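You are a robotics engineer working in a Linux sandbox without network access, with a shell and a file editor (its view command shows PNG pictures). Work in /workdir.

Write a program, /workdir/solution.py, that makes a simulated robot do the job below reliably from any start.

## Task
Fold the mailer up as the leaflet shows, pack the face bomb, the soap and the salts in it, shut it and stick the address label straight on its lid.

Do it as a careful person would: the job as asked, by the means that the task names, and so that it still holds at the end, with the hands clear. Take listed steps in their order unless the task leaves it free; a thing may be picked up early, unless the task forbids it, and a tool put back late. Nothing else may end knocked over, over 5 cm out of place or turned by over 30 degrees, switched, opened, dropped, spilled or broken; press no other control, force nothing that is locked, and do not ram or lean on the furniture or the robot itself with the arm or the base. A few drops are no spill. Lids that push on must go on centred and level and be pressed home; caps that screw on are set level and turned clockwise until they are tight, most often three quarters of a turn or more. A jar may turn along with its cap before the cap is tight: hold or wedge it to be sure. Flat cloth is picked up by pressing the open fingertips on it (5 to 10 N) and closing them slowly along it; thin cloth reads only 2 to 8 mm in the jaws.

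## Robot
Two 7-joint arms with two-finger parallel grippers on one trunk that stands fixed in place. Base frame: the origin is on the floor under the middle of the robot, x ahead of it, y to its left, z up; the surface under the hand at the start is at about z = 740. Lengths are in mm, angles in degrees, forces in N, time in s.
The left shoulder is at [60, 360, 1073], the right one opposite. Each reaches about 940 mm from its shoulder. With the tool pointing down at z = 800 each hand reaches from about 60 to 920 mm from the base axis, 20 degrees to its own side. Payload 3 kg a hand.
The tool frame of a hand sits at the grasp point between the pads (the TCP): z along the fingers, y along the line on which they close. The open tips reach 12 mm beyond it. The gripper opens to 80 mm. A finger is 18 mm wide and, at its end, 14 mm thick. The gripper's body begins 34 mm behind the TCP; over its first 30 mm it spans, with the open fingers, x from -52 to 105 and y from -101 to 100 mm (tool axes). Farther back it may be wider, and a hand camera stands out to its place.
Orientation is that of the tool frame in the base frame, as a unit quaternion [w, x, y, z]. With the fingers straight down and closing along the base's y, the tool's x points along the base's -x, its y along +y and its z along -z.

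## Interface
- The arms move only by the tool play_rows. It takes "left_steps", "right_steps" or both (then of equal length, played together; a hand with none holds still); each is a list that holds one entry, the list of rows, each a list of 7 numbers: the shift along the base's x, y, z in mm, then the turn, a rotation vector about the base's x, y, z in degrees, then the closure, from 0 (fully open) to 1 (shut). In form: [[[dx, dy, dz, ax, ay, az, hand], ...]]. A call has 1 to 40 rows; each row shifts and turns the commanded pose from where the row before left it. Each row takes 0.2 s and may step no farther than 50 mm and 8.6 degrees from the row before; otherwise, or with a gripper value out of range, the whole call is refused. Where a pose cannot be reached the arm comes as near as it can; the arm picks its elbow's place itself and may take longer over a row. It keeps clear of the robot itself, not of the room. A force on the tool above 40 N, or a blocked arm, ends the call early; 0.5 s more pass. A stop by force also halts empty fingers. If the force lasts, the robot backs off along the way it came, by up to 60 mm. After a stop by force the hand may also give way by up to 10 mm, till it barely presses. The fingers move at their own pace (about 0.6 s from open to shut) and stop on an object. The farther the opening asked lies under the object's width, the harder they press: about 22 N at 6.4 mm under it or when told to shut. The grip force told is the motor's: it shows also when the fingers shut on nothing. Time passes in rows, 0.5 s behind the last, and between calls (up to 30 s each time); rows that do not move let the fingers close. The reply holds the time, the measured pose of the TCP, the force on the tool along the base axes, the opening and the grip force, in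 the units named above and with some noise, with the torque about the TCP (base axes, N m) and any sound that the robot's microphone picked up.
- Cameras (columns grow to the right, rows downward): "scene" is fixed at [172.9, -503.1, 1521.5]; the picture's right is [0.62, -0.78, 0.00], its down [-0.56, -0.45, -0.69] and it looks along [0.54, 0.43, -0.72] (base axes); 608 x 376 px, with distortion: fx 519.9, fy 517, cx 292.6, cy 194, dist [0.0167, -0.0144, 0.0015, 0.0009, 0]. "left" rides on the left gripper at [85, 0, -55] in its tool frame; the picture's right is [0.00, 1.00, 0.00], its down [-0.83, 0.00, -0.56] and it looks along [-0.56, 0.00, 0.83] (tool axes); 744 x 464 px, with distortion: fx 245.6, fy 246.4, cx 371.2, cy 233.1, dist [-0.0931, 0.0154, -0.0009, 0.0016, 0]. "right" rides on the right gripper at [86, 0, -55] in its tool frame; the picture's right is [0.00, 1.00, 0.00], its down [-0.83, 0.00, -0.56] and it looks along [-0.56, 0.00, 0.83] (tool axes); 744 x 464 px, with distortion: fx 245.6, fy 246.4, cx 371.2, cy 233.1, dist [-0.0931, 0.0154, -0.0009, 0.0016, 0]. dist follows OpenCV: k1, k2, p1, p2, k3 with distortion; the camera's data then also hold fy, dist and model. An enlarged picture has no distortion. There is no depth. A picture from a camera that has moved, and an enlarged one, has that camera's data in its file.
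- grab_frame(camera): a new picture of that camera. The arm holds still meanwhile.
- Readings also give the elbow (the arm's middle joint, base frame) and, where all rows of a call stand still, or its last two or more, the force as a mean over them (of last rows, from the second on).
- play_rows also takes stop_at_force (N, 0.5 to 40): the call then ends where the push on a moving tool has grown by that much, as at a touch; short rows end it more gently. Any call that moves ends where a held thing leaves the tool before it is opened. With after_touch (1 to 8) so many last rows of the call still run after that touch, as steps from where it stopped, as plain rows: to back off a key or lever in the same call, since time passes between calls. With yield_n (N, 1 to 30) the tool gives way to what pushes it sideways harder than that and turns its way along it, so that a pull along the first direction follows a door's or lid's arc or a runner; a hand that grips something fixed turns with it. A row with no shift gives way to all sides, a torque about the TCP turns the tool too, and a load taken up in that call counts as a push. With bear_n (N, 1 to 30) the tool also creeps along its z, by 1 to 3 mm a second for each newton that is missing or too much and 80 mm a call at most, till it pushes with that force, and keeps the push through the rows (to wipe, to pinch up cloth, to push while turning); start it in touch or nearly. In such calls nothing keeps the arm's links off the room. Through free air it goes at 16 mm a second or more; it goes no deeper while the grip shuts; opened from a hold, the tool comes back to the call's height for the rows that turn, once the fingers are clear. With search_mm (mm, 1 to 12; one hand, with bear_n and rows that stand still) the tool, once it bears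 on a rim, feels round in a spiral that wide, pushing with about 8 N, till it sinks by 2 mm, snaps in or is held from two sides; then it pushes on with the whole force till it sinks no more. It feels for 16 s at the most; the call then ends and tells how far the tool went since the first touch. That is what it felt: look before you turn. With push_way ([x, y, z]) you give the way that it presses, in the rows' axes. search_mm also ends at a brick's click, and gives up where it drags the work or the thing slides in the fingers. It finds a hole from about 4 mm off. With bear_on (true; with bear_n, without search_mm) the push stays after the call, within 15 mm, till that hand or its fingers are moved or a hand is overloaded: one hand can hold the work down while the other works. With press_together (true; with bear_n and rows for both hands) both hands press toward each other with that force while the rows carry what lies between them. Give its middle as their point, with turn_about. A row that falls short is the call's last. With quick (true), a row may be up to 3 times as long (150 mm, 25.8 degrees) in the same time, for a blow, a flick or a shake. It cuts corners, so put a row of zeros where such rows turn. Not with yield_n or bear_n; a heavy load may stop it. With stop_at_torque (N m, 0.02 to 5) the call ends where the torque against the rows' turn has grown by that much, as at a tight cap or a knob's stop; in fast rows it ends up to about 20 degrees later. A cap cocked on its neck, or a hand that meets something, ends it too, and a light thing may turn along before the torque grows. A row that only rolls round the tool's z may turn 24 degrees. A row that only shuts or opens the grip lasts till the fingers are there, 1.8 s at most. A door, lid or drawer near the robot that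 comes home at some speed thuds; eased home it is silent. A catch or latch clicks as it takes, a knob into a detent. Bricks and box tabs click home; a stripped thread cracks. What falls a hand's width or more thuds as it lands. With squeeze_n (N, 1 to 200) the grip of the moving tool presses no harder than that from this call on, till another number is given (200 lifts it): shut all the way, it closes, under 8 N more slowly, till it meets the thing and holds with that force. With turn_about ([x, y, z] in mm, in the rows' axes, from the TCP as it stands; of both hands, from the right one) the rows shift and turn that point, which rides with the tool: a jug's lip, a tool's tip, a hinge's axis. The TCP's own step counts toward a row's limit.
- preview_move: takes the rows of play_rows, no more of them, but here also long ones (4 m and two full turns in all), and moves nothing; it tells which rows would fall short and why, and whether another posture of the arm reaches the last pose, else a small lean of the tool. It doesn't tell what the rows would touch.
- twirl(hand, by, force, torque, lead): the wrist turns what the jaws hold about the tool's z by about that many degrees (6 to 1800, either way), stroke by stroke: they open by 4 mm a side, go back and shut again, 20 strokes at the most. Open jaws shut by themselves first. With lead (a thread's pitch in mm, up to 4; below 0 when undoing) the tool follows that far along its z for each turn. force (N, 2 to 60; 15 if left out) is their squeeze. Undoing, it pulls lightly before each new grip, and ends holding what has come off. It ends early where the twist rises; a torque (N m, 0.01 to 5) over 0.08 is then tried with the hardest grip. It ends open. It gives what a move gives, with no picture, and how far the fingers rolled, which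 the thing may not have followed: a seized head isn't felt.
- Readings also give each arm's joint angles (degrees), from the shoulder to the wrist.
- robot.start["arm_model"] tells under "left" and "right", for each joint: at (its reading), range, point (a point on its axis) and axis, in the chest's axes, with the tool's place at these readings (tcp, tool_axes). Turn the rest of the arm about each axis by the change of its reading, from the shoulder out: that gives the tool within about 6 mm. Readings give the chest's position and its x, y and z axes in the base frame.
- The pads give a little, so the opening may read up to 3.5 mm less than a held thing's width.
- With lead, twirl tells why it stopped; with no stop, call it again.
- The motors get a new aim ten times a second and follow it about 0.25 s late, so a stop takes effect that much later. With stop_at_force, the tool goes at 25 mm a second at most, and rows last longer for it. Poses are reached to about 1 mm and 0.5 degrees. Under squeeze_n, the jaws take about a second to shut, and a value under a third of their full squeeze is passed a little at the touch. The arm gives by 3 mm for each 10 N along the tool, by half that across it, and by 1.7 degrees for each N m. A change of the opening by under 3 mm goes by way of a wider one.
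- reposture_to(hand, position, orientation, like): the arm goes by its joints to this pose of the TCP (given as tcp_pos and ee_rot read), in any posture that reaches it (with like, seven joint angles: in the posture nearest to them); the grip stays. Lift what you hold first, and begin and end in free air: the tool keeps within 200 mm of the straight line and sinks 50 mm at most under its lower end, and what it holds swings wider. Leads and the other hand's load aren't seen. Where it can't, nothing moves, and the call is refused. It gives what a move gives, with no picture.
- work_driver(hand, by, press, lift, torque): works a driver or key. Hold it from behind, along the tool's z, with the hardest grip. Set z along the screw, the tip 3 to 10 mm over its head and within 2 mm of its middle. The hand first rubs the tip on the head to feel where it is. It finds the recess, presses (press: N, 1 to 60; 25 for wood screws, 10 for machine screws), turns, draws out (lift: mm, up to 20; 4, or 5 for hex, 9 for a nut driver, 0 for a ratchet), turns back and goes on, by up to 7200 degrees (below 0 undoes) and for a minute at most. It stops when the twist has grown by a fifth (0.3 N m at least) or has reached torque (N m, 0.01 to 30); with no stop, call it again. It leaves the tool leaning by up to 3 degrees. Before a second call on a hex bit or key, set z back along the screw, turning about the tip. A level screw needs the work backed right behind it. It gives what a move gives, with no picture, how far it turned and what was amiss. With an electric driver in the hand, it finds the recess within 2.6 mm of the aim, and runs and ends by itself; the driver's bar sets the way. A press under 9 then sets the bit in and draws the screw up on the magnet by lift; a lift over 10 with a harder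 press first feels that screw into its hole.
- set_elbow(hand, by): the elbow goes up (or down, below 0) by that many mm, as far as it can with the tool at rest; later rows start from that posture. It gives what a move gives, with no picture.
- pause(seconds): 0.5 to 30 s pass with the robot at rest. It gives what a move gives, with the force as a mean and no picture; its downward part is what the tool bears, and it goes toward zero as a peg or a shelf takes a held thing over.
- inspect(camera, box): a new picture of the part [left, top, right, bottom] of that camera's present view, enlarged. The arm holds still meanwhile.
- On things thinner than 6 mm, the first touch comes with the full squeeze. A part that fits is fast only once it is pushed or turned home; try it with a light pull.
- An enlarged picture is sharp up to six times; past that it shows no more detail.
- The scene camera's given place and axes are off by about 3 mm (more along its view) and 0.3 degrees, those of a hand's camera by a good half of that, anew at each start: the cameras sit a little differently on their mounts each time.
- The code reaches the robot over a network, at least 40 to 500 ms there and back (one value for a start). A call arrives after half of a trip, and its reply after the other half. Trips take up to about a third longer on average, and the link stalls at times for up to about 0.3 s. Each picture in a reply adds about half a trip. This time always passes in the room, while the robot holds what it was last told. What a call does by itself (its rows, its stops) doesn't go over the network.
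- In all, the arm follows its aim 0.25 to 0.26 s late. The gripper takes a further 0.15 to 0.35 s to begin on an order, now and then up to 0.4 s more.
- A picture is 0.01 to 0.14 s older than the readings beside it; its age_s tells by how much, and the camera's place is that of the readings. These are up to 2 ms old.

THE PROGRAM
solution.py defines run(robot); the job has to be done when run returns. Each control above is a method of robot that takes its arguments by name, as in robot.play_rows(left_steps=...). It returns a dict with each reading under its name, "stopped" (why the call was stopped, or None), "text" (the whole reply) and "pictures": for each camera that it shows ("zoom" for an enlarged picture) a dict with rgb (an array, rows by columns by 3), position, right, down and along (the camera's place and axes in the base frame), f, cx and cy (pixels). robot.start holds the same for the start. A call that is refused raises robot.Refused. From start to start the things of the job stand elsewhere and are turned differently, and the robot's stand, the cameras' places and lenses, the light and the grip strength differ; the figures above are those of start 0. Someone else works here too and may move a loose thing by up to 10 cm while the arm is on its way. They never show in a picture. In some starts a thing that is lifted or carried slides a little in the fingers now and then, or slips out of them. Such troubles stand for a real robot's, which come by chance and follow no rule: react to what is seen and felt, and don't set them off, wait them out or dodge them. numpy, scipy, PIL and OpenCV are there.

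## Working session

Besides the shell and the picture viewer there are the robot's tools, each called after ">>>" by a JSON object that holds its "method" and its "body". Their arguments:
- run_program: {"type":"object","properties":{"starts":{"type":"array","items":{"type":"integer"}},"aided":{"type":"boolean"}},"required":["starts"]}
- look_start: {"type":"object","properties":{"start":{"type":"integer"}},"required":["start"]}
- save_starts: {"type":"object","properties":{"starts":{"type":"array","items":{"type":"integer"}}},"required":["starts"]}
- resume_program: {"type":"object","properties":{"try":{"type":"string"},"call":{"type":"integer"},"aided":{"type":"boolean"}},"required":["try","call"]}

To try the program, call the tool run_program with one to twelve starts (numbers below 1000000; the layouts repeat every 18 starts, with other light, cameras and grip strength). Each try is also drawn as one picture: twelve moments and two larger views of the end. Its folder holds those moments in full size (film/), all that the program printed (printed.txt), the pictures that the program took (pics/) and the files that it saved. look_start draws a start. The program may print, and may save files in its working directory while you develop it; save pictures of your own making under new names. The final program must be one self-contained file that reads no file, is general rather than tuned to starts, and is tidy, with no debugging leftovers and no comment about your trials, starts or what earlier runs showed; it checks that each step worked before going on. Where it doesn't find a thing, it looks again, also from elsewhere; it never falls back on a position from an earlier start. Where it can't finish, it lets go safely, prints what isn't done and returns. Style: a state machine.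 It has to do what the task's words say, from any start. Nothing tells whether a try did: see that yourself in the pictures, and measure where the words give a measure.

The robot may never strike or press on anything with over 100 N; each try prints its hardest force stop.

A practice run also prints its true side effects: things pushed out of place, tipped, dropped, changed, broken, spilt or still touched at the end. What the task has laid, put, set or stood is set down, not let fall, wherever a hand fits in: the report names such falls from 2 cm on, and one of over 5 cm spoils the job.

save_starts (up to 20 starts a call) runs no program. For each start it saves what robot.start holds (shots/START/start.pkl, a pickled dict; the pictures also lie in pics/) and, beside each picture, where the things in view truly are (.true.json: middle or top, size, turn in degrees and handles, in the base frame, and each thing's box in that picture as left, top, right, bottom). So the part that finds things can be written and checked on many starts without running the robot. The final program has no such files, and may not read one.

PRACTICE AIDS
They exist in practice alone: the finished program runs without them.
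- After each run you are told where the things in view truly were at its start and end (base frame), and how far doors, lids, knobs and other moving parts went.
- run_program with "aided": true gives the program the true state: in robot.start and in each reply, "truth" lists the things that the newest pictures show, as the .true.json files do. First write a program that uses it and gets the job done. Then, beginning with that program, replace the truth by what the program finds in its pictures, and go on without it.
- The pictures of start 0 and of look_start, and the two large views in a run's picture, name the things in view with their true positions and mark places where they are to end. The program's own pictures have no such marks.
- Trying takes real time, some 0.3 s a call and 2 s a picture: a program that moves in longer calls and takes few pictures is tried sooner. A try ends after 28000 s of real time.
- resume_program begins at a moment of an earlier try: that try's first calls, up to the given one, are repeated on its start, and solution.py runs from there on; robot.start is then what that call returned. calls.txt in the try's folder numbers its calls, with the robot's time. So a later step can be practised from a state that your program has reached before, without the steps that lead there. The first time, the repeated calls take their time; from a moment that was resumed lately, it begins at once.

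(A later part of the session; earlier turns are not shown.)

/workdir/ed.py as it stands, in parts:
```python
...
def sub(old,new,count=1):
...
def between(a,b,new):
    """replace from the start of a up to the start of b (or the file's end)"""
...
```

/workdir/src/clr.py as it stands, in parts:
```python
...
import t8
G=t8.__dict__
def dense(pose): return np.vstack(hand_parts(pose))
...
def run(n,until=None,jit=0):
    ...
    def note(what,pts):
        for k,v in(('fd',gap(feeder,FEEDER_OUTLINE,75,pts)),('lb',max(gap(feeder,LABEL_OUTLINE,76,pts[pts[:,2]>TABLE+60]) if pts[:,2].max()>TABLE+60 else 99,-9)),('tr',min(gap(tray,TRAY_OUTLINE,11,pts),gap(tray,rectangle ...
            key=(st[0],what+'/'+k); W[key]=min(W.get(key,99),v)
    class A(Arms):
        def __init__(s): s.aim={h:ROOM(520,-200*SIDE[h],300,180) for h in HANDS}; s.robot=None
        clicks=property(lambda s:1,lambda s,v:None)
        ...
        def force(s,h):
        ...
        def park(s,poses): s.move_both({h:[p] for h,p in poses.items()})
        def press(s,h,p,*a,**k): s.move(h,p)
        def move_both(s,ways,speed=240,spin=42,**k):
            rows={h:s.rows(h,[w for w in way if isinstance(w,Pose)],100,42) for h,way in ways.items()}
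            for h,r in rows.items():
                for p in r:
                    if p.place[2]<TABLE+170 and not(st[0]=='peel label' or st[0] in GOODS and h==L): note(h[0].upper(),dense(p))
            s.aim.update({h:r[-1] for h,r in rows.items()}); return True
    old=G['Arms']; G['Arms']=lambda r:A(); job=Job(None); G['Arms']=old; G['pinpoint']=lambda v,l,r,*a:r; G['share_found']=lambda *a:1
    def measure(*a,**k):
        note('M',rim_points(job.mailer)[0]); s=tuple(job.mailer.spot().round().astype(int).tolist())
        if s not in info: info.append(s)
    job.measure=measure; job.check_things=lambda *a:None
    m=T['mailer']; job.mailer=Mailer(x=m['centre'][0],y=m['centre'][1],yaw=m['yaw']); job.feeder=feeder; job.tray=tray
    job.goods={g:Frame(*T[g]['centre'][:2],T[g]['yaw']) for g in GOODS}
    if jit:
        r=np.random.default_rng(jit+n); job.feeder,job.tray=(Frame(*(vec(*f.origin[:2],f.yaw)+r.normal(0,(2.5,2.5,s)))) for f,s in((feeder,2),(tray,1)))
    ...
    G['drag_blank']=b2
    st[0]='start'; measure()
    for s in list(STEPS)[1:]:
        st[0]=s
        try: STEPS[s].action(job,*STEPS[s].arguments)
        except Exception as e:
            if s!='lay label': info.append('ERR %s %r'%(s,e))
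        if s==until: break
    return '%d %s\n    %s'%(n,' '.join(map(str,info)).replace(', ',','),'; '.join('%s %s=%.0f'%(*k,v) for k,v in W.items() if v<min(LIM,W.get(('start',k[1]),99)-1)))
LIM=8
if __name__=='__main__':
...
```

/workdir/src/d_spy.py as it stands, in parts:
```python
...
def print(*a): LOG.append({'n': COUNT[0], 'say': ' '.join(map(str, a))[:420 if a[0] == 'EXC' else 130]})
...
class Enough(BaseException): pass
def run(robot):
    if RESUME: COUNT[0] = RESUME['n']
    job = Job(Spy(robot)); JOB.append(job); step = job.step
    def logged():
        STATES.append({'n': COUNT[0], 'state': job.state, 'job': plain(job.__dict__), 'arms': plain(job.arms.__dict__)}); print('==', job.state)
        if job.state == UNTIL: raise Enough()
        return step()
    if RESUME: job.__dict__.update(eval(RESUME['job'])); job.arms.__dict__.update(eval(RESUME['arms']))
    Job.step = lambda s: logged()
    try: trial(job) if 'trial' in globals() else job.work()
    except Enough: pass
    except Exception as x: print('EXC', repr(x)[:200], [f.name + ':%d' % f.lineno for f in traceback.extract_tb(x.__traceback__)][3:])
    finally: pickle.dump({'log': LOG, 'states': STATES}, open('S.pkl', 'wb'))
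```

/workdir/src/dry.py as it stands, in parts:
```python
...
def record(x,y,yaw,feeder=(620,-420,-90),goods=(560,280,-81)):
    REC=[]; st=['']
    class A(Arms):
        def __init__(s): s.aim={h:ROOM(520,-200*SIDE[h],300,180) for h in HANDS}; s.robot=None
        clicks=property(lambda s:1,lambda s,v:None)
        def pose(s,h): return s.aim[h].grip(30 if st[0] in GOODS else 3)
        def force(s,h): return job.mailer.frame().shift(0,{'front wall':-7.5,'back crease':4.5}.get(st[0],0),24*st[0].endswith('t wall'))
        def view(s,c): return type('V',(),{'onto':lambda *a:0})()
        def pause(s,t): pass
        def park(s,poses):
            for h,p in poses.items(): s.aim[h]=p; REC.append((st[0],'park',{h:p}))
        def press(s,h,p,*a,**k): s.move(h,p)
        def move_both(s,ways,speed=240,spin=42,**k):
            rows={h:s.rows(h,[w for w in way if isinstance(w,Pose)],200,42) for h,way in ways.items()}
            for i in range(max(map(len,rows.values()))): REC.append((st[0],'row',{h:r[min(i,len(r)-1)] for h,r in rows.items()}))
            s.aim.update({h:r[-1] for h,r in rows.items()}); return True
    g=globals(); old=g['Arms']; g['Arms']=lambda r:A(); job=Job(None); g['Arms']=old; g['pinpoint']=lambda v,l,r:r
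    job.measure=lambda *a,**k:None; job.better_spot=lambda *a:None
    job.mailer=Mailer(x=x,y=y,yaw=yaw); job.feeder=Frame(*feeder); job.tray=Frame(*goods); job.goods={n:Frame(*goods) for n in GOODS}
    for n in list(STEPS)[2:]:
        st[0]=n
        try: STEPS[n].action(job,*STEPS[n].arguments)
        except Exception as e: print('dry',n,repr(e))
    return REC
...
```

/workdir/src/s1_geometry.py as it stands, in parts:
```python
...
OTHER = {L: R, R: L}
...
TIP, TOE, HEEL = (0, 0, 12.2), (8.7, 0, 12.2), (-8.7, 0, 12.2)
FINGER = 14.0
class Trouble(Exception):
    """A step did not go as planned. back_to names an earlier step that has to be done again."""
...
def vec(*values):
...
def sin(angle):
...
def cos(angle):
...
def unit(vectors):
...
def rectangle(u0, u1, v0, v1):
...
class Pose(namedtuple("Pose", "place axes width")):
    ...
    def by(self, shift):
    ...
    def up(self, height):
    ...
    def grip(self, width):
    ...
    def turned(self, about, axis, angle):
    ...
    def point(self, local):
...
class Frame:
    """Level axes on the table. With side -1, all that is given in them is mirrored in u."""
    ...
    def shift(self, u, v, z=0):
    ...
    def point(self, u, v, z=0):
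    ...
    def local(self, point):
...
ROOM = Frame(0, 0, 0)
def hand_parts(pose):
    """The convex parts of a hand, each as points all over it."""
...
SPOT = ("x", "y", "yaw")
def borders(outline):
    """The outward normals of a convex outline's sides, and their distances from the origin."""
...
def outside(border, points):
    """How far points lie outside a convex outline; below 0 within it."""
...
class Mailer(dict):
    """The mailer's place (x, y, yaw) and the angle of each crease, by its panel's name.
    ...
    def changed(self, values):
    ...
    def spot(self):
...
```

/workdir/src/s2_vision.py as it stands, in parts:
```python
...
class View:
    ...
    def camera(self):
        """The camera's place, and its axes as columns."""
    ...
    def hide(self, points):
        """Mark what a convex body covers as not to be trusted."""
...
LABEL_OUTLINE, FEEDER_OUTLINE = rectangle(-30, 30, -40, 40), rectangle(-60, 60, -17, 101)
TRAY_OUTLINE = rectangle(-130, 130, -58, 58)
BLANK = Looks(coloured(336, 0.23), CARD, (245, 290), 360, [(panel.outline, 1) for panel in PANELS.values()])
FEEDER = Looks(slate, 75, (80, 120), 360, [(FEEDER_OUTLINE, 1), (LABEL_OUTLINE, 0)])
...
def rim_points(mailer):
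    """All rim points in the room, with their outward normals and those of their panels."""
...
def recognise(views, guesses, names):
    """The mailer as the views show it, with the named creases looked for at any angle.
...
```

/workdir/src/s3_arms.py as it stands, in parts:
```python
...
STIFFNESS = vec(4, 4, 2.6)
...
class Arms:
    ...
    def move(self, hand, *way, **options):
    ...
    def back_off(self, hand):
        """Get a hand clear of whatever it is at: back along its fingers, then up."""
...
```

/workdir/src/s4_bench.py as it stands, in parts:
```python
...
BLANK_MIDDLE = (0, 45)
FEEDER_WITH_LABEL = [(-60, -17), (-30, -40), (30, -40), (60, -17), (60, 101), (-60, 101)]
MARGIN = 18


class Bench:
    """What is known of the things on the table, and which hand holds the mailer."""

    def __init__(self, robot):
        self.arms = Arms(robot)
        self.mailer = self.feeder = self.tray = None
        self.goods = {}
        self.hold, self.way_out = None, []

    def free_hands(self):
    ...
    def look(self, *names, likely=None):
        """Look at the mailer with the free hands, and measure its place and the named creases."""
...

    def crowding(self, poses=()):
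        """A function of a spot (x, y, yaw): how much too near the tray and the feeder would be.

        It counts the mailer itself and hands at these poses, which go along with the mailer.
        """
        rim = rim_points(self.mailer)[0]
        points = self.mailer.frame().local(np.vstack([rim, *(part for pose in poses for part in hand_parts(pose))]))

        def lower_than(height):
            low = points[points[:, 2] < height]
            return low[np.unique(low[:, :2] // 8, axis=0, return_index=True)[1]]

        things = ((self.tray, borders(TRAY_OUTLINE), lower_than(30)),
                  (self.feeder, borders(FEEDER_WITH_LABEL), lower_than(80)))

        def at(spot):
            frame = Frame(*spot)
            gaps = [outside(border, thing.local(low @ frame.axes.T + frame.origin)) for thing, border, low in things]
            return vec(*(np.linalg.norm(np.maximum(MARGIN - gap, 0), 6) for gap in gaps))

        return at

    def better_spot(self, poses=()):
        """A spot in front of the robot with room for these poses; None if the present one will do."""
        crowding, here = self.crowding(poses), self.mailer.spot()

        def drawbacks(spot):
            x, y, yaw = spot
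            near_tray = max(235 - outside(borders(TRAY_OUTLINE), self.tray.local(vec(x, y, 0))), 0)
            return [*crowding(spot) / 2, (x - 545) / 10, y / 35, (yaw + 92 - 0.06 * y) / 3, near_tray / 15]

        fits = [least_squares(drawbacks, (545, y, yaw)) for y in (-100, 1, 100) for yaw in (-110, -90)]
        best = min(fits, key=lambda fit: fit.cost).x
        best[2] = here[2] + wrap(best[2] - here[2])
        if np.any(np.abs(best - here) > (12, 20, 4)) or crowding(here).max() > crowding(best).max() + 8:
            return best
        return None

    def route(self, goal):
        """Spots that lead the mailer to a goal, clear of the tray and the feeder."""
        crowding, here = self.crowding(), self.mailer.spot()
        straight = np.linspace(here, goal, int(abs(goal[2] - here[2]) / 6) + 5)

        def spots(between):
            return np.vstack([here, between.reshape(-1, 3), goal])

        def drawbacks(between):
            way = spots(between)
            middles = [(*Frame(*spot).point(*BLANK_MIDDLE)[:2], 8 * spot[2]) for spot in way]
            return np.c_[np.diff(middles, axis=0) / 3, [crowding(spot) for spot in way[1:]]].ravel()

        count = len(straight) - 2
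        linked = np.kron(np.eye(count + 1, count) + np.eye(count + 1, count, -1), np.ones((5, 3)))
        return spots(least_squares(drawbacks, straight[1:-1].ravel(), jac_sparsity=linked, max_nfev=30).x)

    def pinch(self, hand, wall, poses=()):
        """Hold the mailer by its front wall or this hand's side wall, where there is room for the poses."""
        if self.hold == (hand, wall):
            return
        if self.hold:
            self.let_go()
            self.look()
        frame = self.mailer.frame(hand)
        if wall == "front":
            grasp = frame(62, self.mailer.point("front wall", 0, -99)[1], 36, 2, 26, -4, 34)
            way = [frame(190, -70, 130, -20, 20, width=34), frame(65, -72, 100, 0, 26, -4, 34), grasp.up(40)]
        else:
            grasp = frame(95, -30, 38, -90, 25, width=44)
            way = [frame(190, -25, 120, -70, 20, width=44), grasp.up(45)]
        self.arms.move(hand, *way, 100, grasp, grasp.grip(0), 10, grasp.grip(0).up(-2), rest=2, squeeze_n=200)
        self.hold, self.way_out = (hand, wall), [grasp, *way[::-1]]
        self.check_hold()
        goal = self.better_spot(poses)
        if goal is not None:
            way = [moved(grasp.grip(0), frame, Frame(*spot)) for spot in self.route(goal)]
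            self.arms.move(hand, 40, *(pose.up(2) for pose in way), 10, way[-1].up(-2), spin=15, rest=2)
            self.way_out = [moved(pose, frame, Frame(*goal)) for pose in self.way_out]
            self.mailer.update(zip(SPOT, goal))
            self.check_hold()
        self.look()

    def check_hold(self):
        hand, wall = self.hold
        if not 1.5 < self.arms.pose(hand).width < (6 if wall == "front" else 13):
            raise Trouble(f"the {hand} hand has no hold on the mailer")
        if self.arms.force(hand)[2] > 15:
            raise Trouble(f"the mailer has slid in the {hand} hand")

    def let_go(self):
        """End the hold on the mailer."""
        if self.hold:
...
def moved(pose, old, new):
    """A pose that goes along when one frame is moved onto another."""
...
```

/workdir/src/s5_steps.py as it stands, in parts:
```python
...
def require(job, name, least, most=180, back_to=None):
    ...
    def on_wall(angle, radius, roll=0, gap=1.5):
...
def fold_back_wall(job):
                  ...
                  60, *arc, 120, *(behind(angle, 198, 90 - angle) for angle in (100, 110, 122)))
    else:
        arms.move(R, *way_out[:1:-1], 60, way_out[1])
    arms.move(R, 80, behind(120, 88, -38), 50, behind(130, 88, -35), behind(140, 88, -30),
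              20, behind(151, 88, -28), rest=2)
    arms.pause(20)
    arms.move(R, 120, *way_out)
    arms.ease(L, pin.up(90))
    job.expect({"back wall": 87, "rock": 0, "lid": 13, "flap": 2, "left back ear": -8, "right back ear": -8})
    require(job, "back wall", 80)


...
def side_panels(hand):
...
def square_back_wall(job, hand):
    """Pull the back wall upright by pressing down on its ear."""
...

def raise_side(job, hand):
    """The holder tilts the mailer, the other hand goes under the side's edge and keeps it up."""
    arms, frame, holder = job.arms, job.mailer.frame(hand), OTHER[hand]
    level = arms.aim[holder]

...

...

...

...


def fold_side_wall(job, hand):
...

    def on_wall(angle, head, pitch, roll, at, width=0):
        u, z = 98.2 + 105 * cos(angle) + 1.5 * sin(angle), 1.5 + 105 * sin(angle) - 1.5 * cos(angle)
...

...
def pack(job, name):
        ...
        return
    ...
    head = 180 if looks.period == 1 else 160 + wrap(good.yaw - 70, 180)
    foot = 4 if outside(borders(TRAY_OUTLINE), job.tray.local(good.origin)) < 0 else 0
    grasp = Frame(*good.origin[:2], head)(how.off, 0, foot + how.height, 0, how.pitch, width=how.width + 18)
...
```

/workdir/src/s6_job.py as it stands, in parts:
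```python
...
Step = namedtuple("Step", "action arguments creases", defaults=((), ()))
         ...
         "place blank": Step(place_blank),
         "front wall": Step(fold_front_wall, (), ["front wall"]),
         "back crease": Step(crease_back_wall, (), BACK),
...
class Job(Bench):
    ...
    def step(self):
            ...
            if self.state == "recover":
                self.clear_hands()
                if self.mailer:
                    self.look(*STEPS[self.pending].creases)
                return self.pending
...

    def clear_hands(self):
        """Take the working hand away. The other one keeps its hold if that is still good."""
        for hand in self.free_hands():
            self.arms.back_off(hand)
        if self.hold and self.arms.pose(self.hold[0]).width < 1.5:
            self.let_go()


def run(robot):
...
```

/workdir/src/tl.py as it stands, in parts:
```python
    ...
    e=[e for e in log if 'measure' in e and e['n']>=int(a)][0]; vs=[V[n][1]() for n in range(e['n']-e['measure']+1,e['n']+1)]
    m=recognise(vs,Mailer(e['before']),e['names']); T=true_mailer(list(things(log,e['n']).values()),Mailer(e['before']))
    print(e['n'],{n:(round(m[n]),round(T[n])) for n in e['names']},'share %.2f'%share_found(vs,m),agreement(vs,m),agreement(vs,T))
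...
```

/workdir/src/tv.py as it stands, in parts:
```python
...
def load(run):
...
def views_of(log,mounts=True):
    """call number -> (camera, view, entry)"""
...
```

```bash
cd /workdir; python3 - <<'E'
from ed import *
between('def raise_side(job, hand):','    def on_wall(angle, head, pitch, roll, at, width=0):','''def beside_side(mailer, hand, u=230):
    return mailer.frame(hand)(u, -4, 63, 0, 21, at=HEEL)


def raise_side(job, hand):
    """The holder tilts the mailer, the other hand goes under the side's edge and keeps it up."""
    arms, frame, holder = job.arms, job.mailer.frame(hand), OTHER[hand]
    level, panels, height = arms.aim[holder], side_panels(hand), 86

    def edge_height():
        return job.mailer.point(panels[-1], 219 * frame.side, 0)[2]

    def tilted(pose, share):
        pose = pose.turned(frame.point(-100, 0), frame.shift(0, -frame.side), 12 * share)
        return pose.up(22 * share)

    def holding(share):
        return tilted(level.turned(frame.point(0, -54), frame.axes[:, 0], 4 * share), share)

    def under_edge(share):
        u, _, z = np.abs(frame.local(tilted(frame(98.2, 0, 1.5, at=(0, 0, 0)), share).place))
        return beside_side(job.mailer, hand, u + np.sqrt(121 ** 2 - (height - z) ** 2) - 11)

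    shares = np.linspace(0, np.clip(1.02 - edge_height() / height, 0, 1), 16)
    arms.move(hand, beside_side(job.mailer, hand).up(50))
    arms.move_both({holder: map(holding, shares), hand: [beside_side(job.mailer, hand)]})
    arms.move(hand, 40, under_edge(shares[-1]), rest=2)
    lowered = arms.move_both({holder: map(holding, shares[::-1]), hand: map(under_edge, shares[::-1])},
                             rest=2, stop_at_force=16)
    if not lowered:
        raise Trouble(f"the mailer has slid in the {holder} hand")
    job.check_hold()
    job.measure(panels, dict(zip(panels, (35, 10, 10))))
    if edge_height() < 65:
        raise Trouble(f"the {hand} side has not stayed up")


def fold_side_wall(job, hand):
    """Stand the outer wall up, roll the inner wall over the ears and press until its tabs click."""
    job.pinch(OTHER[hand], "front", [beside_side(job.mailer, hand)])
    if job.mailer["back wall"] < 85:
        square_back_wall(job, hand)
    arms, frame = job.arms, job.mailer.frame(hand)
    outer, top, inner = side_panels(hand)

''')
between('    def pinch(self','    def check_hold','''    def pinch(self, hand, wall, poses=()):
        """Hold the mailer by its front wall or this hand's side wall, where there is room for the poses."""
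        anew = self.hold != (hand, wall)
        if anew:
            self.take_hold(hand, wall)
        goal = self.better_spot(poses)
        if goal is not None:
            self.carry(goal)
        if anew or goal is not None:
            self.look()

    def take_hold(self, hand, wall):
        if self.hold:
            self.let_go()
            self.look()
        frame = self.mailer.frame(hand)
        if wall == "front":
            grasp = frame(62, self.mailer.point("front wall", 0, -99)[1], 36, 2, 26, -4, 34)
            way = [frame(190, -70, 130, -20, 20, width=34), frame(65, -72, 100, 0, 26, -4, 34), grasp.up(40)]
        else:
            grasp = frame(95, -30, 38, -90, 25, width=44)
            way = [frame(190, -25, 120, -70, 20, width=44), grasp.up(45)]
        self.arms.move(hand, *way, 100, grasp, grasp.grip(0), 10, grasp.grip(0).up(-2), rest=2, squeeze_n=200)
        self.hold, self.way_out = (hand, wall), [grasp, *way[::-1]]
        self.check_hold()

    def carry(self, goal):
        frame = self.mailer.frame()
        way = [moved(self.way_out[0].grip(0), frame, Frame(*spot)) for spot in self.route(goal)]
        self.arms.move(self.hold[0], 40, *(pose.up(2) for pose in way), 10, way[-1].up(-2), spin=15, rest=2)
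        self.way_out = [moved(pose, frame, Frame(*goal)) for pose in self.way_out]
        self.mailer.update(zip(SPOT, goal))
        self.check_hold()

''')
sub('''         "front wall": Step(fold_front_wall''','''         "front crease": Step(crease_front_wall, (), ["front wall"]),
         "front wall": Step(fold_front_wall''')
between('    def clear_hands(self):','def run(robot)','''    def clear_hands(self):
        """Take the working hand away, then the one that holds the mailer."""
        for hand in self.free_hands():
            self.arms.back_off(hand)
        self.let_go()


''')
sub('''                self.clear_hands()
                self.let_go()
''','''                self.clear_hands()
''')
s=open('src/clr.py').read()
s=s.replace("def measure(*a,**k):\n","def measure(names=(),likely=None):\n        job.mailer.update(likely or {})\n")
s=s.replace("'%d %s\\n    %s'%(n,' '.join(map(str,info))","'%d %s  %s'%(n,' '.join(map(str,info[1:]))[:200]")
open('src/clr.py','w').write(s)
s=open('src/tl.py').read()
s=s.replace("recognise(vs,Mailer(e['before']),e['names'])","recognise(vs,[Mailer(e['before']).changed(e['likely'])]*1+[Mailer(e['before'])] if e.get('likely') else [Mailer(e['before'])],e['names'])")
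open('src/tl.py','w').write(s)
s=open('src/dry.py').read()
s=s.replace("job.measure=lambda *a,**k:None","job.measure=lambda names=(),likely=None:job.mailer.update(likely or {})").replace("24*st[0]","4*st[0]").replace("lambda v,l,r:r","lambda v,l,r,*a:r")
open('src/dry.py','w').write(s)
E
cd src; time OMP_NUM_THREADS=1 python3 clr.py | grep -v DEV
```

```text
0 (545,-88,-98)  
1 (583,100,238) (543,75,272) (528,77,267) (545,0,268)  place blank M/far=4; back crease R/far=8; right wall R/fd=-0; right wall R/lb=-4; shut lid R/fd=-7
2 (545,-125,-100) (539,-109,-99)  
3 (545,-34,-94)  left ears L/tr=8
4 (545,-20,-93)  
5 (543,-95,-97)  
6 (545,-96,-98)  
7 (544,-62,-96) (517,-55,-106)  left ears L/tr=7; right wall R/fd=-3; right wall R/lb=6
8 (525,-1,-101) (546,32,-104) (538,22,-96) (545,-8,-92)  right wall R/fd=3; right wall R/lb=-4
9 (545,0,-92) (539,3,-95)  
10 (545,-21,-93) (503,-21,-97)  right wall R/fd=-3; right wall R/lb=4
11 (603,74,204) (545,0,268) (541,-8,266)  place blank M/tr=-0; place blank M/far=-20; right wall R/lb=4
12 (546,-126,-100) (532,-125,-105) (546,-103,-98)  left ears L/tr=8
13 (545,-125,-100) (541,-117,-102)  
14 (612,-65,187) (550,-117,261)  place blank M/far=1
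15 (546,7,248) (545,0,268) (529,14,261)  right wall R/fd=-0; right wall R/lb=1
16 (604,36,188) (545,0,268)  
17   
real	0m36.805s
user	1m10.259s
sys	0m0.152s
```

```bash
cd /workdir; python3 - <<'E'
from ed import *
between('    def crowding(self','        fits = [least','''    def gaps(self, points, spot):
        """How far points of the mailer would be from the tray and from the feeder, were it at a spot."""
        frame, things = Frame(*spot), ((self.tray, TRAY_BORDER), (self.feeder, FEEDER_BORDER))
        return [outside(border, thing.local(some @ frame.axes.T + frame.origin))
                for (thing, border), some in zip(things, points)]

    def crowding(self, poses=()):
        """A function of a spot (x, y, yaw): how much too near the tray and the feeder would be.

        It counts the mailer itself and hands at these poses, which go along with the mailer.
        """
        rim = rim_points(self.mailer)[0]
        points = self.mailer.frame().local(np.vstack([rim, *(part for pose in poses for part in hand_parts(pose))]))
        low = [points[points[:, 2] < height] for height in (TRAY_HEIGHT, FEEDER_HEIGHT)]
        low = [some[np.unique(some[:, :2] // 8, axis=0, return_index=True)[1]] for some in low]
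        return lambda spot: vec(*(np.linalg.norm(np.maximum(MARGIN - gap, 0), 6) for gap in self.gaps(low, spot)))

    def better_spot(self, poses=()):
        """A spot in front of the robot with room for these poses; None if the present one will do."""
        crowding, here = self.crowding(poses), self.mailer.spot()

        def drawbacks(spot):
            x, y, yaw = spot
            nearness = np.maximum(235 - vec(*self.gaps(np.zeros((2, 3)), spot)), 0)
            return [*crowding(spot) / 2, *nearness / 15, (x - 545) / 10, y / 35, (yaw + 92 - 0.06 * y) / 3]

''')
between('FEEDER_WITH_LABEL = ','MARGIN = 18','''TRAY_BORDER, TRAY_HEIGHT = borders(rectangle(-132, 132, -59, 59)), 30
FEEDER_BORDER, FEEDER_HEIGHT = borders([(-30, -40), (30, -40), *FEEDER_OUTLINE[1:], FEEDER_OUTLINE[0]]), 80
''')
sub('TRAY_OUTLINE = rectangle(-130, 130, -58, 58)\n','')
sub('outside(borders(TRAY_OUTLINE), job.tray','outside(TRAY_BORDER, job.tray')
s=open('src/clr.py').read()
s=s.replace("G=t8.__dict__","G=t8.__dict__; TRAY_OUTLINE=rectangle(-131,131,-58,58); AT={}")
s=s.replace("key=(st[0],what+'/'+k); W[key]","key=(st[0],what+'/'+k)\n            if v<W.get(key,99) and k=='fd': q=feeder.local(pts); AT[key]=job.mailer.frame().local(pts[np.maximum(outside(borders(FEEDER_OUTLINE),q),q[:,2]-75).argmin()])\n            W[key]")
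s=s.replace("'%s %s=%.0f'%(*k,v)","'%s %s=%.0f%s'%(*k,v,AT.get(k,''))")
open('src/clr.py','w').write(s)
E
cd src; time OMP_NUM_THREADS=1 python3 clr.py 1 7 8 10 11 15| grep -v DEV
```

```text
1 (583,100,238) (543,75,272) (528,77,267) (539,73,271)  place blank M/far=4; back crease R/far=8; right wall R/fd=3[271.  54.  78.]; right wall R/lb=-2
7 (544,-63,-96) (517,-56,-107)  left ears L/tr=8; right wall R/fd=-3[282.  28.  72.]; right wall R/lb=6
8 (547,19,-100) (527,6,-100) (548,32,-105) (537,22,-96) (546,11,-91)  right wall R/fd=3[271.  54.  78.]; right wall R/lb=-4
10 (543,-22,-93) (506,-22,-98)  right wall R/fd=-3[282.  28.  72.]; right wall R/lb=5
11 (605,79,204) (545,0,268) (541,-8,266)  place blank M/tr=-1; place blank M/far=-23; right wall R/lb=4
15 (546,6,248) (545,0,268) (528,13,261)  right wall R/fd=-0[278.  41.  75.]; right wall R/lb=1
real	0m12.649s
user	0m23.699s
sys	0m0.082s
```

```bash
cd /workdir; python3 - <<'E'
from ed import *
between('def fold_side_wall(job, hand):','# ------------------------------------------------------------------------------ packing','''def rolling_way(mailer, hand):
    """The way on which the back of a finger stands a side up and rolls it over, ending astride it."""
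    frame, back = mailer.frame(hand), (0, 30 + FINGER, 12.2)

    def on_wall(angle, head, pitch, roll, at, width=0):
        u, z = 98.2 + 105 * cos(angle) + 1.5 * sin(angle), 1.5 + 105 * sin(angle) - 1.5 * cos(angle)
        return frame(u, -10, z, head, pitch, roll, width, at)

    leaning = on_wall(60, -84, 15, 26, (0, FINGER, 12.2))
    return [on_wall(46, -10, 24, 5, HEEL), on_wall(49, -35, 24, 15, (-8.7, 7, 12.2)),
            on_wall(54, -60, 18, 24, (-8.7, FINGER, 12.2)), leaning, leaning.grip(60),
            on_wall(82, -88, 15, 20, back, 60), on_wall(92, -90, 15, 16, back, 60),
            *(frame(u, -10, z, -90, 15, roll, 60, back) for u, z, roll in ((78, 102, 12), (60, 91, 6), (50, 77, 0))),
            frame(93, -5, 60, -90, 10, width=60), frame(93, -2, 45, -90, 8, width=60), frame(94.5, 4, 24, -90, 6, width=60)]


def latch(job, hand):
    """Squeeze the rolled wall and press on it with the palm, in turns, until its tabs click."""
    arms, frame = job.arms, job.mailer.frame(hand)
    astride, arms.clicks = arms.aim[hand], 0
    arms.move(hand, *map(astride.grip, (36, 18)))
    for _ in range(4):
        arms.move(hand, astride.grip(9.5), 8, frame(94.5, 2, 10, -90, 6, width=9.5), rest=3)
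        arms.move(hand, 8, arms.aim[hand].by((arms.force(hand) - 26 * Z) / STIFFNESS), rest=20)
        arms.move(hand, arms.aim[hand].grip(18), 12, astride.grip(18), rest=2)
        if arms.clicks:
            return
        arms.move(hand, astride.grip(0), rest=5)
    raise Trouble(f"the tabs of the {hand} wall have not clicked")


def fold_side_wall(job, hand):
    """Stand the outer wall up, roll the inner wall over the ears and latch it."""
    job.pinch(OTHER[hand], "front", [beside_side(job.mailer, hand), *rolling_way(job.mailer, hand)])
    if job.mailer["back wall"] < 85:
        square_back_wall(job, hand)
    raise_side(job, hand)
    frame, way = job.mailer.frame(hand), rolling_way(job.mailer, hand)
    job.arms.move(hand, 60, *way[:-3], 40, *way[-3:])
    latch(job, hand)
    job.arms.move(hand, way[-1].grip(30), 80, frame(95, -15, 100, -90, 10, width=30), 240, frame(170, -40, 140, -70))
    outer, top, inner = side_panels(hand)
    job.mailer.update({outer: 90, top: 88, inner: 92, f"{hand} back ear": 90, f"{hand} front ear": 90})
    job.look("back wall", outer, "lid")
    require(job, outer, 82)


''')
E
cd src; OMP_NUM_THREADS=1 python3 clr.py j1 | grep -v DEV | cut -c1-200; cd ..; ./mk "=right ears"
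```

```text
0 (546,-89,-98)  
1 (556,115,236) (543,74,272) (529,76,266) (531,52,266) (544,57,271)  back crease R/far=7; right wall R/lb=5
2 (545,-127,-100) (541,-117,-99)  right ears R/fd=6[201. 130.  81.]
3 (545,-40,-95)  
4 (545,-19,-93)  
5 (543,-96,-97)  
6 (545,-99,-98)  
7 (544,-69,-96) (516,-62,-108) (539,-38,-96)  place blank M/fd=8[ -10. -139.    2.]; right wall R/fd=7[352.   9.  82.]; right wall R/lb=6
8 (549,22,-99) (547,34,-105) (520,-13,-102) (546,11,-91)  right wall R/lb=7
9 (545,-1,-92) (539,0,-96)  
10 (541,-22,-93) (507,-20,-105) (534,14,-96) (544,-8,-92)  
11 (604,77,204) (545,0,268) (541,-5,266)  place blank M/tr=-1; place blank M/far=-21; right wall R/lb=4
12 (546,-125,-100) (546,-102,-98)  right ears R/lb=8; left ears L/tr=7
13 (544,-125,-100) (541,-119,-101)  right wall R/fd=8[338.   9.  82.]
14 (613,-67,187) (551,-120,261)  place blank M/far=1
15 (547,9,248) (545,0,268) (528,18,261) (541,29,269)  right wall R/fd=7[352.   9.  82.]; right wall R/lb=6
16 (604,30,188) (545,0,268)  
17 (545,-14,-93)  
```

```bash
cd /workdir; python3 - <<'E'
from ed import *
between('TRAY_BORDER, TRAY_HEIGHT','class Bench','''# What the mailer and the hands keep clear of: the tray, the feeder and the far part of the table.
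TRAY_BORDER = borders(rectangle(-132, 132, -59, 59))
OBSTACLE_BORDERS = (TRAY_BORDER, borders([(-30, -40), (30, -40), *FEEDER_OUTLINE[1:], FEEDER_OUTLINE[0]]),
                    borders(rectangle(868, 2000, -2000, 2000)))
OBSTACLE_HEIGHTS, MARGIN = (30, 80, 30), 18


''')
between('    def gaps(self','        It counts','''    def gaps(self, points, spot):
        """For each obstacle, how far some points of the mailer would be from it, were the mailer at a spot."""
        frame = Frame(*spot)
        return [outside(border, obstacle.local(some @ frame.axes.T + frame.origin))
                for obstacle, border, some in zip((self.tray, self.feeder, ROOM), OBSTACLE_BORDERS, points)]

    def crowding(self, poses=()):
        """A function of a spot (x, y, yaw): how much too near each obstacle would be.

''')
sub('(TRAY_HEIGHT, FEEDER_HEIGHT)','OBSTACLE_HEIGHTS')
sub('clear of the tray and the feeder','clear of the obstacles')
sub('''            return np.c_[np.diff(middles, axis=0) / 3, [crowding(spot) for spot in way[1:]]].ravel()''',
'''            nearness = [np.hypot(crowding(0.6 * a + 0.4 * b), crowding(b)) for a, b in zip(way, way[1:])]
            return np.c_[np.diff(middles, axis=0) / 3, nearness].ravel()''')
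sub('np.ones((5, 3))','np.ones((6, 3))')
E
cd src; OMP_NUM_THREADS=1 python3 clr.py "=place blank" 1 5 11 12 14 16 | grep -v DEV | cut -c1-200; cd ..; ./mk
```

```text
1 (554,116,236) (543,75,272)  
5 (546,-97,-98)  
11 (585,74,204) (545,0,268)  place blank M/tr=2
12 (545,-128,-100)  
14 (604,-70,187) (550,-119,261)  
16 (601,33,188) (545,0,268)  
```

>>> {"method": "run_program", "body": {"starts": [100,102,103,109], "aided": true}}

```text
start 100: the program ran to its end; ended at 2 s after 2 calls; force stops 0; side effects: none; picture: runs/070_start100/film.png
truly, at the start (base frame, mm): mailer middle [537.0, -73.0, 741.0], turned -106.0 degrees; face bomb middle [715.0, 306.0, 756.0], turned 40.0 degrees; mailer inside top [541.0, -74.0, 743.0], turned -106.0 degrees; soap middle [631.0, 293.0, 754.0], turned 98.0 degrees; salts middle [547.0, 281.0, 755.0], turned 98.0 degrees; address label middle [576.0, -341.0, 815.0], turned -57.0 degrees; label feeder middle [612.0, -317.0, 777.0], turned -57.0 degrees; mailer right lid wing middle [666.0, -222.0, 741.0], turned to 0.0 degrees (shut 90.0, open 0.0); mailer right back ear middle [583.0, -209.0, 741.0], turned to 0.0 degrees (shut 90.0, open 0.0); mailer right wall top middle [493.0, -227.0, 741.0], turned to 0.0 degrees (shut 90.0, open 0.0); mailer right outer wall middle [502.0, -195.0, 741.0], turned to -0.0 degrees (shut 90.0, open 0.0); order pan middle [631.0, 293.0, 745.0], turned 98.0 degrees; mailer right inner wall middle [485.0, -257.0, 741.0], turned to 0.0 degrees (shut 90.0, open 0.0); mailer lid middle [695.0, -118.0, 741.0], turned to -0.0 degrees (shut 90.0, open 0.0); mailer back wall middle [617.0, -96.0, 741.0], turned to -0.0 degrees (shut 90.0, open 0.0); mailer tuck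 flap middle [770.0, -139.0, 741.0], turned to -0.0 degrees (shut 90.0, open 0.0)
truly, at the end (base frame, mm): mailer middle [537.0, -73.0, 741.0], turned -106.0 degrees; face bomb middle [715.0, 306.0, 756.0], turned 40.0 degrees; mailer inside top [541.0, -74.0, 743.0], turned -106.0 degrees; soap middle [631.0, 293.0, 754.0], turned 98.0 degrees; salts middle [547.0, 281.0, 755.0], turned 98.0 degrees; address label middle [576.0, -341.0, 815.0], turned -57.0 degrees; label feeder middle [612.0, -317.0, 777.0], turned -57.0 degrees; order pan middle [631.0, 293.0, 745.0], turned 98.0 degrees; red air hose middle [691.0, 500.0, 751.0]; red hose plug middle [821.0, 410.0, 785.0], turned -90.0 degrees; mailer right lid wing middle [666.0, -222.0, 741.0], turned to 0.0 degrees (shut 90.0, open 0.0); mailer right back ear middle [583.0, -209.0, 741.0], turned to 0.0 degrees (shut 90.0, open 0.0); blue air hose middle [725.0, 505.0, 755.0]; mailer right inner wall middle [485.0, -257.0, 741.0], turned to 0.0 degrees (shut 90.0, open 0.0); blue hose plug middle [821.0, 465.0, 785.0], turned -90.0 degrees; mailer right wall top middle [493.0, -227.0, 741.0], turned to 0.0 degrees (shut 90.0, open 0.0)
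truly, parts that move: mailer right lid wing turns from 90 (shut) to 0 (open) degrees: 0 at the start, 0 to 0 on the way, 0 at the end; mailer right back ear turns from 90 (shut) to 0 (open) degrees: 0 at the start, 0 to 0 on the way, 0 at the end; mailer right wall top turns from 90 (shut) to 0 (open) degrees: 0 at the start, 0 to 0 on the way, 0 at the end; mailer right outer wall turns from 90 (shut) to 0 (open) degrees: -0 at the start, -0 to -0 on the way, -0 at the end; mailer right inner wall turns from 90 (shut) to 0 (open) degrees: 0 at the start, 0 to 0 on the way, 0 at the end; mailer lid turns from 90 (shut) to 0 (open) degrees: -0 at the start, -0 to -0 on the way, -0 at the end; mailer back wall turns from 90 (shut) to 0 (open) degrees: -0 at the start, -0 to -0 on the way, -0 at the end; mailer tuck flap turns from 90 (shut) to 0 (open) degrees: -0 at the start, -0 to -0 on the way, -0 at the end

start 102: the program ran to its end; ended at 2 s after 2 calls; force stops 0; side effects: none; picture: runs/070_start102/film.png
truly, at the start (base frame, mm): mailer middle [636.0, -55.0, 741.0], turned -176.0 degrees; face bomb middle [535.0, 331.0, 756.0], turned 130.0 degrees; mailer inside top [636.0, -59.0, 743.0], turned -176.0 degrees; soap middle [547.0, 247.0, 754.0], turned -172.0 degrees; salts middle [560.0, 163.0, 755.0], turned -172.0 degrees; address label middle [655.0, -390.0, 815.0], turned -110.0 degrees; order pan middle [547.0, 247.0, 745.0], turned -172.0 degrees; mailer right front ear middle [512.0, 19.0, 741.0], turned to -0.0 degrees (shut 90.0, open 0.0); mailer right lid wing middle [539.0, -227.0, 741.0], turned to 0.0 degrees (shut 90.0, open 0.0); mailer right back ear middle [523.0, -144.0, 741.0], turned to 0.0 degrees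 (shut 90.0, open 0.0); mailer front wall middle [630.0, 28.0, 741.0], turned to 0.0 degrees (shut 90.0, open 0.0); mailer lid middle [647.0, -219.0, 741.0], turned to -0.0 degrees (shut 90.0, open 0.0); mailer back wall middle [641.0, -138.0, 741.0], turned to -0.0 degrees (shut 90.0, open 0.0); mailer right outer wall middle [508.0, -63.0, 741.0], turned to -0.0 degrees (shut 90.0, open 0.0); mailer tuck flap middle [652.0, -296.0, 741.0], turned to -0.0 degrees (shut 90.0, open 0.0); mailer right wall top middle [476.0, -66.0, 741.0], turned to 0.0 degrees (shut 90.0, open 0.0)
truly, at the end (base frame, mm): mailer middle [636.0, -55.0, 741.0], turned -176.0 degrees; face bomb middle [535.0, 331.0, 756.0], turned 130.0 degrees; mailer inside top [636.0, -59.0, 743.0], turned -176.0 degrees; soap middle [547.0, 247.0, 754.0], turned -172.0 degrees; salts middle [560.0, 163.0, 755.0], turned -172.0 degrees; address label middle [655.0, -390.0, 815.0], turned -110.0 degrees; label feeder middle [695.0, -404.0, 777.0], turned -110.0 degrees; mailer tuck flap middle [652.0, -296.0, 741.0], turned to -0.0 degrees (shut 90.0, open 0.0); order pan middle [547.0, 247.0, 745.0], turned -172.0 degrees; mailer lid middle [647.0, -219.0, 741.0], turned to -0.0 degrees (shut 90.0, open 0.0); mailer right lid wing middle [539.0, -227.0, 741.0], turned to 0.0 degrees (shut 90.0, open 0.0); red air hose middle [741.0, 500.0, 751.0]; blue air hose middle [775.0, 505.0, 755.0]; mailer left lid wing middle [755.0, -212.0, 741.0], turned to 0.0 degrees (shut 90.0, open 0.0); red hose plug middle [871.0, 410.0, 785.0], turned -90.0 degrees; mailer back wall middle [641.0, -138.0, 741.0], turned to -0.0 degrees (shut 90.0, open 0.0)
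truly, parts that move: mailer right front ear turns from 90 (shut) to 0 (open) degrees: -0 at the start, -0 to -0 on the way, -0 at the end; mailer right lid wing turns from 90 (shut) to 0 (open) degrees: 0 at the start, 0 to 0 on the way, 0 at the end; mailer right back ear turns from 90 (shut) to 0 (open) degrees: 0 at the start, 0 to 0 on the way, 0 at the end; mailer front wall turns from 90 (shut) to 0 (open) degrees: 0 at the start, 0 to 0 on the way, 0 at the end; mailer lid turns from 90 (shut) to 0 (open) degrees: -0 at the start, -0 to -0 on the way, -0 at the end; mailer back wall turns from 90 (shut) to 0 (open) degrees: -0 at the start, -0 to -0 on the way, -0 at the end; mailer right outer wall turns from 90 (shut) to 0 (open) degrees: -0 at the start, -0 to -0 on the way, -0 at the end; mailer tuck flap turns from 90 (shut) to 0 (open) degrees: -0 at the start, -0 to -0 on the way, -0 at the end

start 103: the program ran to its end; ended at 2 s after 2 calls; force stops 0; side effects: none; picture: runs/070_start103/film.png
truly, at the start (base frame, mm): mailer middle [521.0, -144.0, 741.0], turned -61.0 degrees; face bomb middle [479.0, 166.0, 756.0], turned -75.0 degrees; mailer inside top [525.0, -142.0, 743.0], turned -61.0 degrees; soap middle [503.0, 248.0, 754.0], turned -17.0 degrees; salts middle [527.0, 329.0, 755.0], turned -17.0 degrees; address label middle [539.0, -499.0, 815.0], turned -55.0 degrees; mailer right outer wall middle [582.0, -256.0, 741.0], turned to -0.0 degrees (shut 90.0, open 0.0); mailer right front ear middle [506.0, -287.0, 741.0], turned to -0.0 degrees (shut 90.0, open 0.0); mailer right wall top middle [598.0, -284.0, 741.0], turned to 0.0 degrees (shut 90.0, open 0.0); mailer right inner wall middle [613.0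, -312.0, 741.0], turned to 0.0 degrees (shut 90.0, open 0.0); mailer front wall middle [449.0, -184.0, 741.0], turned to 0.0 degrees (shut 90.0, open 0.0); mailer right back ear middle [650.0, -209.0, 741.0], turned to 0.0 degrees (shut 90.0, open 0.0); mailer back wall middle [594.0, -104.0, 741.0], turned to -0.0 degrees (shut 90.0, open 0.0); label feeder middle [575.0, -475.0, 777.0], turned -55.0 degrees; mailer right lid wing middle [718.0, -160.0, 741.0], turned to 0.0 degrees (shut 90.0, open 0.0); mailer left front ear middle [393.0, -79.0, 741.0], turned to -0.0 degrees (shut 90.0, open 0.0)
truly, at the end (base frame, mm): mailer middle [521.0, -144.0, 741.0], turned -61.0 degrees; face bomb middle [479.0, 166.0, 756.0], turned -75.0 degrees; mailer inside top [525.0, -142.0, 743.0], turned -61.0 degrees; soap middle [503.0, 248.0, 754.0], turned -17.0 degrees; salts middle [527.0, 329.0, 755.0], turned -17.0 degrees; address label middle [539.0, -499.0, 815.0], turned -55.0 degrees; label feeder middle [575.0, -475.0, 777.0], turned -55.0 degrees; mailer right inner wall middle [613.0, -312.0, 741.0], turned to 0.0 degrees (shut 90.0, open 0.0); mailer right wall top middle [598.0, -284.0, 741.0], turned to 0.0 degrees (shut 90.0, open 0.0); red air hose middle [691.0, 400.0, 751.0]; blue air hose middle [726.0, 405.0, 755.0]; mailer right outer wall middle [582.0, -256.0, 741.0], turned to -0.0 degrees (shut 90.0, open 0.0); mailer right front ear middle [506.0, -287.0, 741.0], turned to -0.0 degrees (shut 90.0, open 0.0); blue hose plug middle [821.0, 365.0, 785.0], turned -90.0 degrees; order pan middle [503.0, 248.0, 745.0], turned -17.0 degrees; mailer right back ear middle [650.0, -209.0, 741.0], turned to 0.0 degrees (shut 90.0, open 0.0)
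truly, parts that move: mailer right outer wall turns from 90 (shut) to 0 (open) degrees: -0 at the start, -0 to -0 on the way, -0 at the end; mailer right front ear turns from 90 (shut) to 0 (open) degrees: -0 at the start, -0 to -0 on the way, -0 at the end; mailer right wall top turns from 90 (shut) to 0 (open) degrees: 0 at the start, 0 to 0 on the way, 0 at the end; mailer right inner wall turns from 90 (shut) to 0 (open) degrees: 0 at the start, 0 to 0 on the way, 0 at the end; mailer front wall turns from 90 (shut) to 0 (open) degrees: 0 at the start, 0 to 0 on the way, 0 at the end; mailer right back ear turns from 90 (shut) to 0 (open) degrees: 0 at the start, 0 to 0 on the way, 0 at the end; mailer back wall turns from 90 (shut) to 0 (open) degrees: -0 at the start, -0 to -0 on the way, -0 at the end; mailer right lid wing turns from 90 (shut) to 0 (open) degrees: 0 at the start, 0 to 0 on the way, 0 at the end

start 109: the program ran to its end; ended at 4 s after 2 calls; force stops 0; side effects: none; picture: runs/070_start109/film.png
truly, at the start (base frame, mm): mailer middle [658.0, 89.0, 741.0], turned 139.0 degrees; face bomb middle [532.0, 411.0, 756.0], turned -154.0 degrees; mailer inside top [655.0, 86.0, 743.0], turned 139.0 degrees; soap middle [617.0, 402.0, 754.0], turned -96.0 degrees; salts middle [702.0, 394.0, 755.0], turned -96.0 degrees; address label middle [618.0, -216.0, 815.0], turned -73.0 degrees; order pan middle [617.0, 402.0, 745.0], turned -96.0 degrees; mailer right lid wing middle [468.0, 37.0, 741.0], turned to 0.0 degrees (shut 90.0, open 0.0); mailer tuck flap middle [498.0, -92.0, 741.0], turned to -0.0 degrees (shut 90.0, open 0.0); mailer lid middle [549.0, -34.0, 741.0], turned to -0.0 degrees (shut 90.0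, open 0.0); mailer right back ear middle [515.0, 106.0, 741.0], turned to 0.0 degrees (shut 90.0, open 0.0); mailer back wall middle [603.0, 27.0, 741.0], turned to -0.0 degrees (shut 90.0, open 0.0); mailer right inner wall middle [514.0, 216.0, 741.0], turned to 0.0 degrees (shut 90.0, open 0.0); mailer left lid wing middle [630.0, -106.0, 741.0], turned to 0.0 degrees (shut 90.0, open 0.0); mailer right front ear middle [623.0, 229.0, 741.0], turned to -0.0 degrees (shut 90.0, open 0.0); red air hose middle [741.0, 600.0, 751.0]
truly, at the end (base frame, mm): mailer middle [658.0, 89.0, 741.0], turned 139.0 degrees; face bomb middle [532.0, 411.0, 756.0], turned -154.0 degrees; mailer inside top [655.0, 86.0, 743.0], turned 139.0 degrees; soap middle [617.0, 402.0, 754.0], turned -96.0 degrees; salts middle [702.0, 394.0, 755.0], turned -96.0 degrees; address label middle [618.0, -216.0, 815.0], turned -73.0 degrees; order pan middle [617.0, 402.0, 745.0], turned -96.0 degrees; label feeder middle [659.0, -203.0, 777.0], turned -73.0 degrees; mailer right front ear middle [623.0, 229.0, 741.0], turned to -0.0 degrees (shut 90.0, open 0.0); mailer right inner wall middle [514.0, 216.0, 741.0], turned to 0.0 degrees (shut 90.0, open 0.0); mailer right wall top middle [538.0, 195.0, 741.0], turned to 0.0 degrees (shut 90.0, open 0.0); mailer right outer wall middle [563.0, 174.0, 741.0], turned to -0.0 degrees (shut 90.0, open 0.0); mailer front wall middle [713.0, 151.0, 741.0], turned to 0.0 degrees (shut 90.0, open 0.0); mailer left lid wing middle [630.0, -106.0, 741.0], turned to 0.0 degrees (shut 90.0, open 0.0); red hose plug middle [872.0, 510.0, 785.0], turned -90.0 degrees; red air hose middle [741.0, 600.0, 751.0]
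truly, parts that move: mailer right lid wing turns from 90 (shut) to 0 (open) degrees: 0 at the start, 0 to 0 on the way, 0 at the end; mailer tuck flap turns from 90 (shut) to 0 (open) degrees: -0 at the start, -0 to -0 on the way, -0 at the end; mailer lid turns from 90 (shut) to 0 (open) degrees: -0 at the start, -0 to -0 on the way, -0 at the end; mailer right back ear turns from 90 (shut) to 0 (open) degrees: 0 at the start, 0 to 0 on the way, 0 at the end; mailer back wall turns from 90 (shut) to 0 (open) degrees: -0 at the start, -0 to -0 on the way, -0 at the end; mailer right inner wall turns from 90 (shut) to 0 (open) degrees: 0 at the start, 0 to 0 on the way, 0 at the end; mailer left lid wing turns from 90 (shut) to 0 (open) degrees: 0 at the start, 0 to 0 on the way, 0 at the end; mailer right front ear turns from 90 (shut) to 0 (open) degrees: -0 at the start, -0 to -0 on the way, -0 at the end
```

```bash
cd /workdir; ./log 70_100 | cut -c1-200 | tail -3; python3 - <<'E'
from ed import *
between('    def hide(self, points):','            hull = cv2','''    def hide(self, body):
        """Mark what a convex body covers as not to be trusted."""
        eye, axes = self.camera()
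        points = body[unit(body - eye) @ axes[:, 2] > 0.3]
        if len(points) and np.linalg.norm(body.mean(0) - eye) > 40:
''')
s=open('mk').read()
s+='''import dis,builtins
g={}; exec(out,g)
def walk(c):
    for i in dis.get_instructions(c):
        if i.opname=='LOAD_GLOBAL' and i.argval not in g and not hasattr(builtins,i.argval) and i.argval!='trial': print('UNDEFINED',i.argval,c.co_name)
    for k in c.co_consts:
        if hasattr(k,'co_code'): walk(k)
walk(compile(out,'s','exec'))
'''
open('mk','w').write(s)
E
./mk; cd src; python3 - <<'E'
from tv import *
log=load('69_103'); V=views_of(log)
E=[e for e in log if 'measure' in e]
e=[e for e in E if e['n']==146][0]; prev=E[E.index(e)-1]
t=time.time(); m=recognise([V[145][1](),V[146][1]()],[Mailer(e['before']),Mailer(prev['after'])],['back wall','rock','lid','flap','left back ear','right back ear']); print({k:round(v) for k,v in m.items()},time.time()-t)
E
```

```text
1 scan:699 L(600,362,298) R(602,-360,304)  
!2 EXC NameError("name 'corners' is not defined") ['logged:1526', 'step:1456', 'survey:840', 'scan:700', 'view:556', '__init__:274', 'hide:312']
t=2 cpu=0
{'x': 545, 'y': -123, 'yaw': 261, 'back wall': 0, 'front wall': 87, 'left front ear': -12, 'right front ear': -12, 'lid': 9, 'flap': 1, 'rock': 16, 'left back ear': 1, 'right back ear': 1} 10.063612222671509
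```

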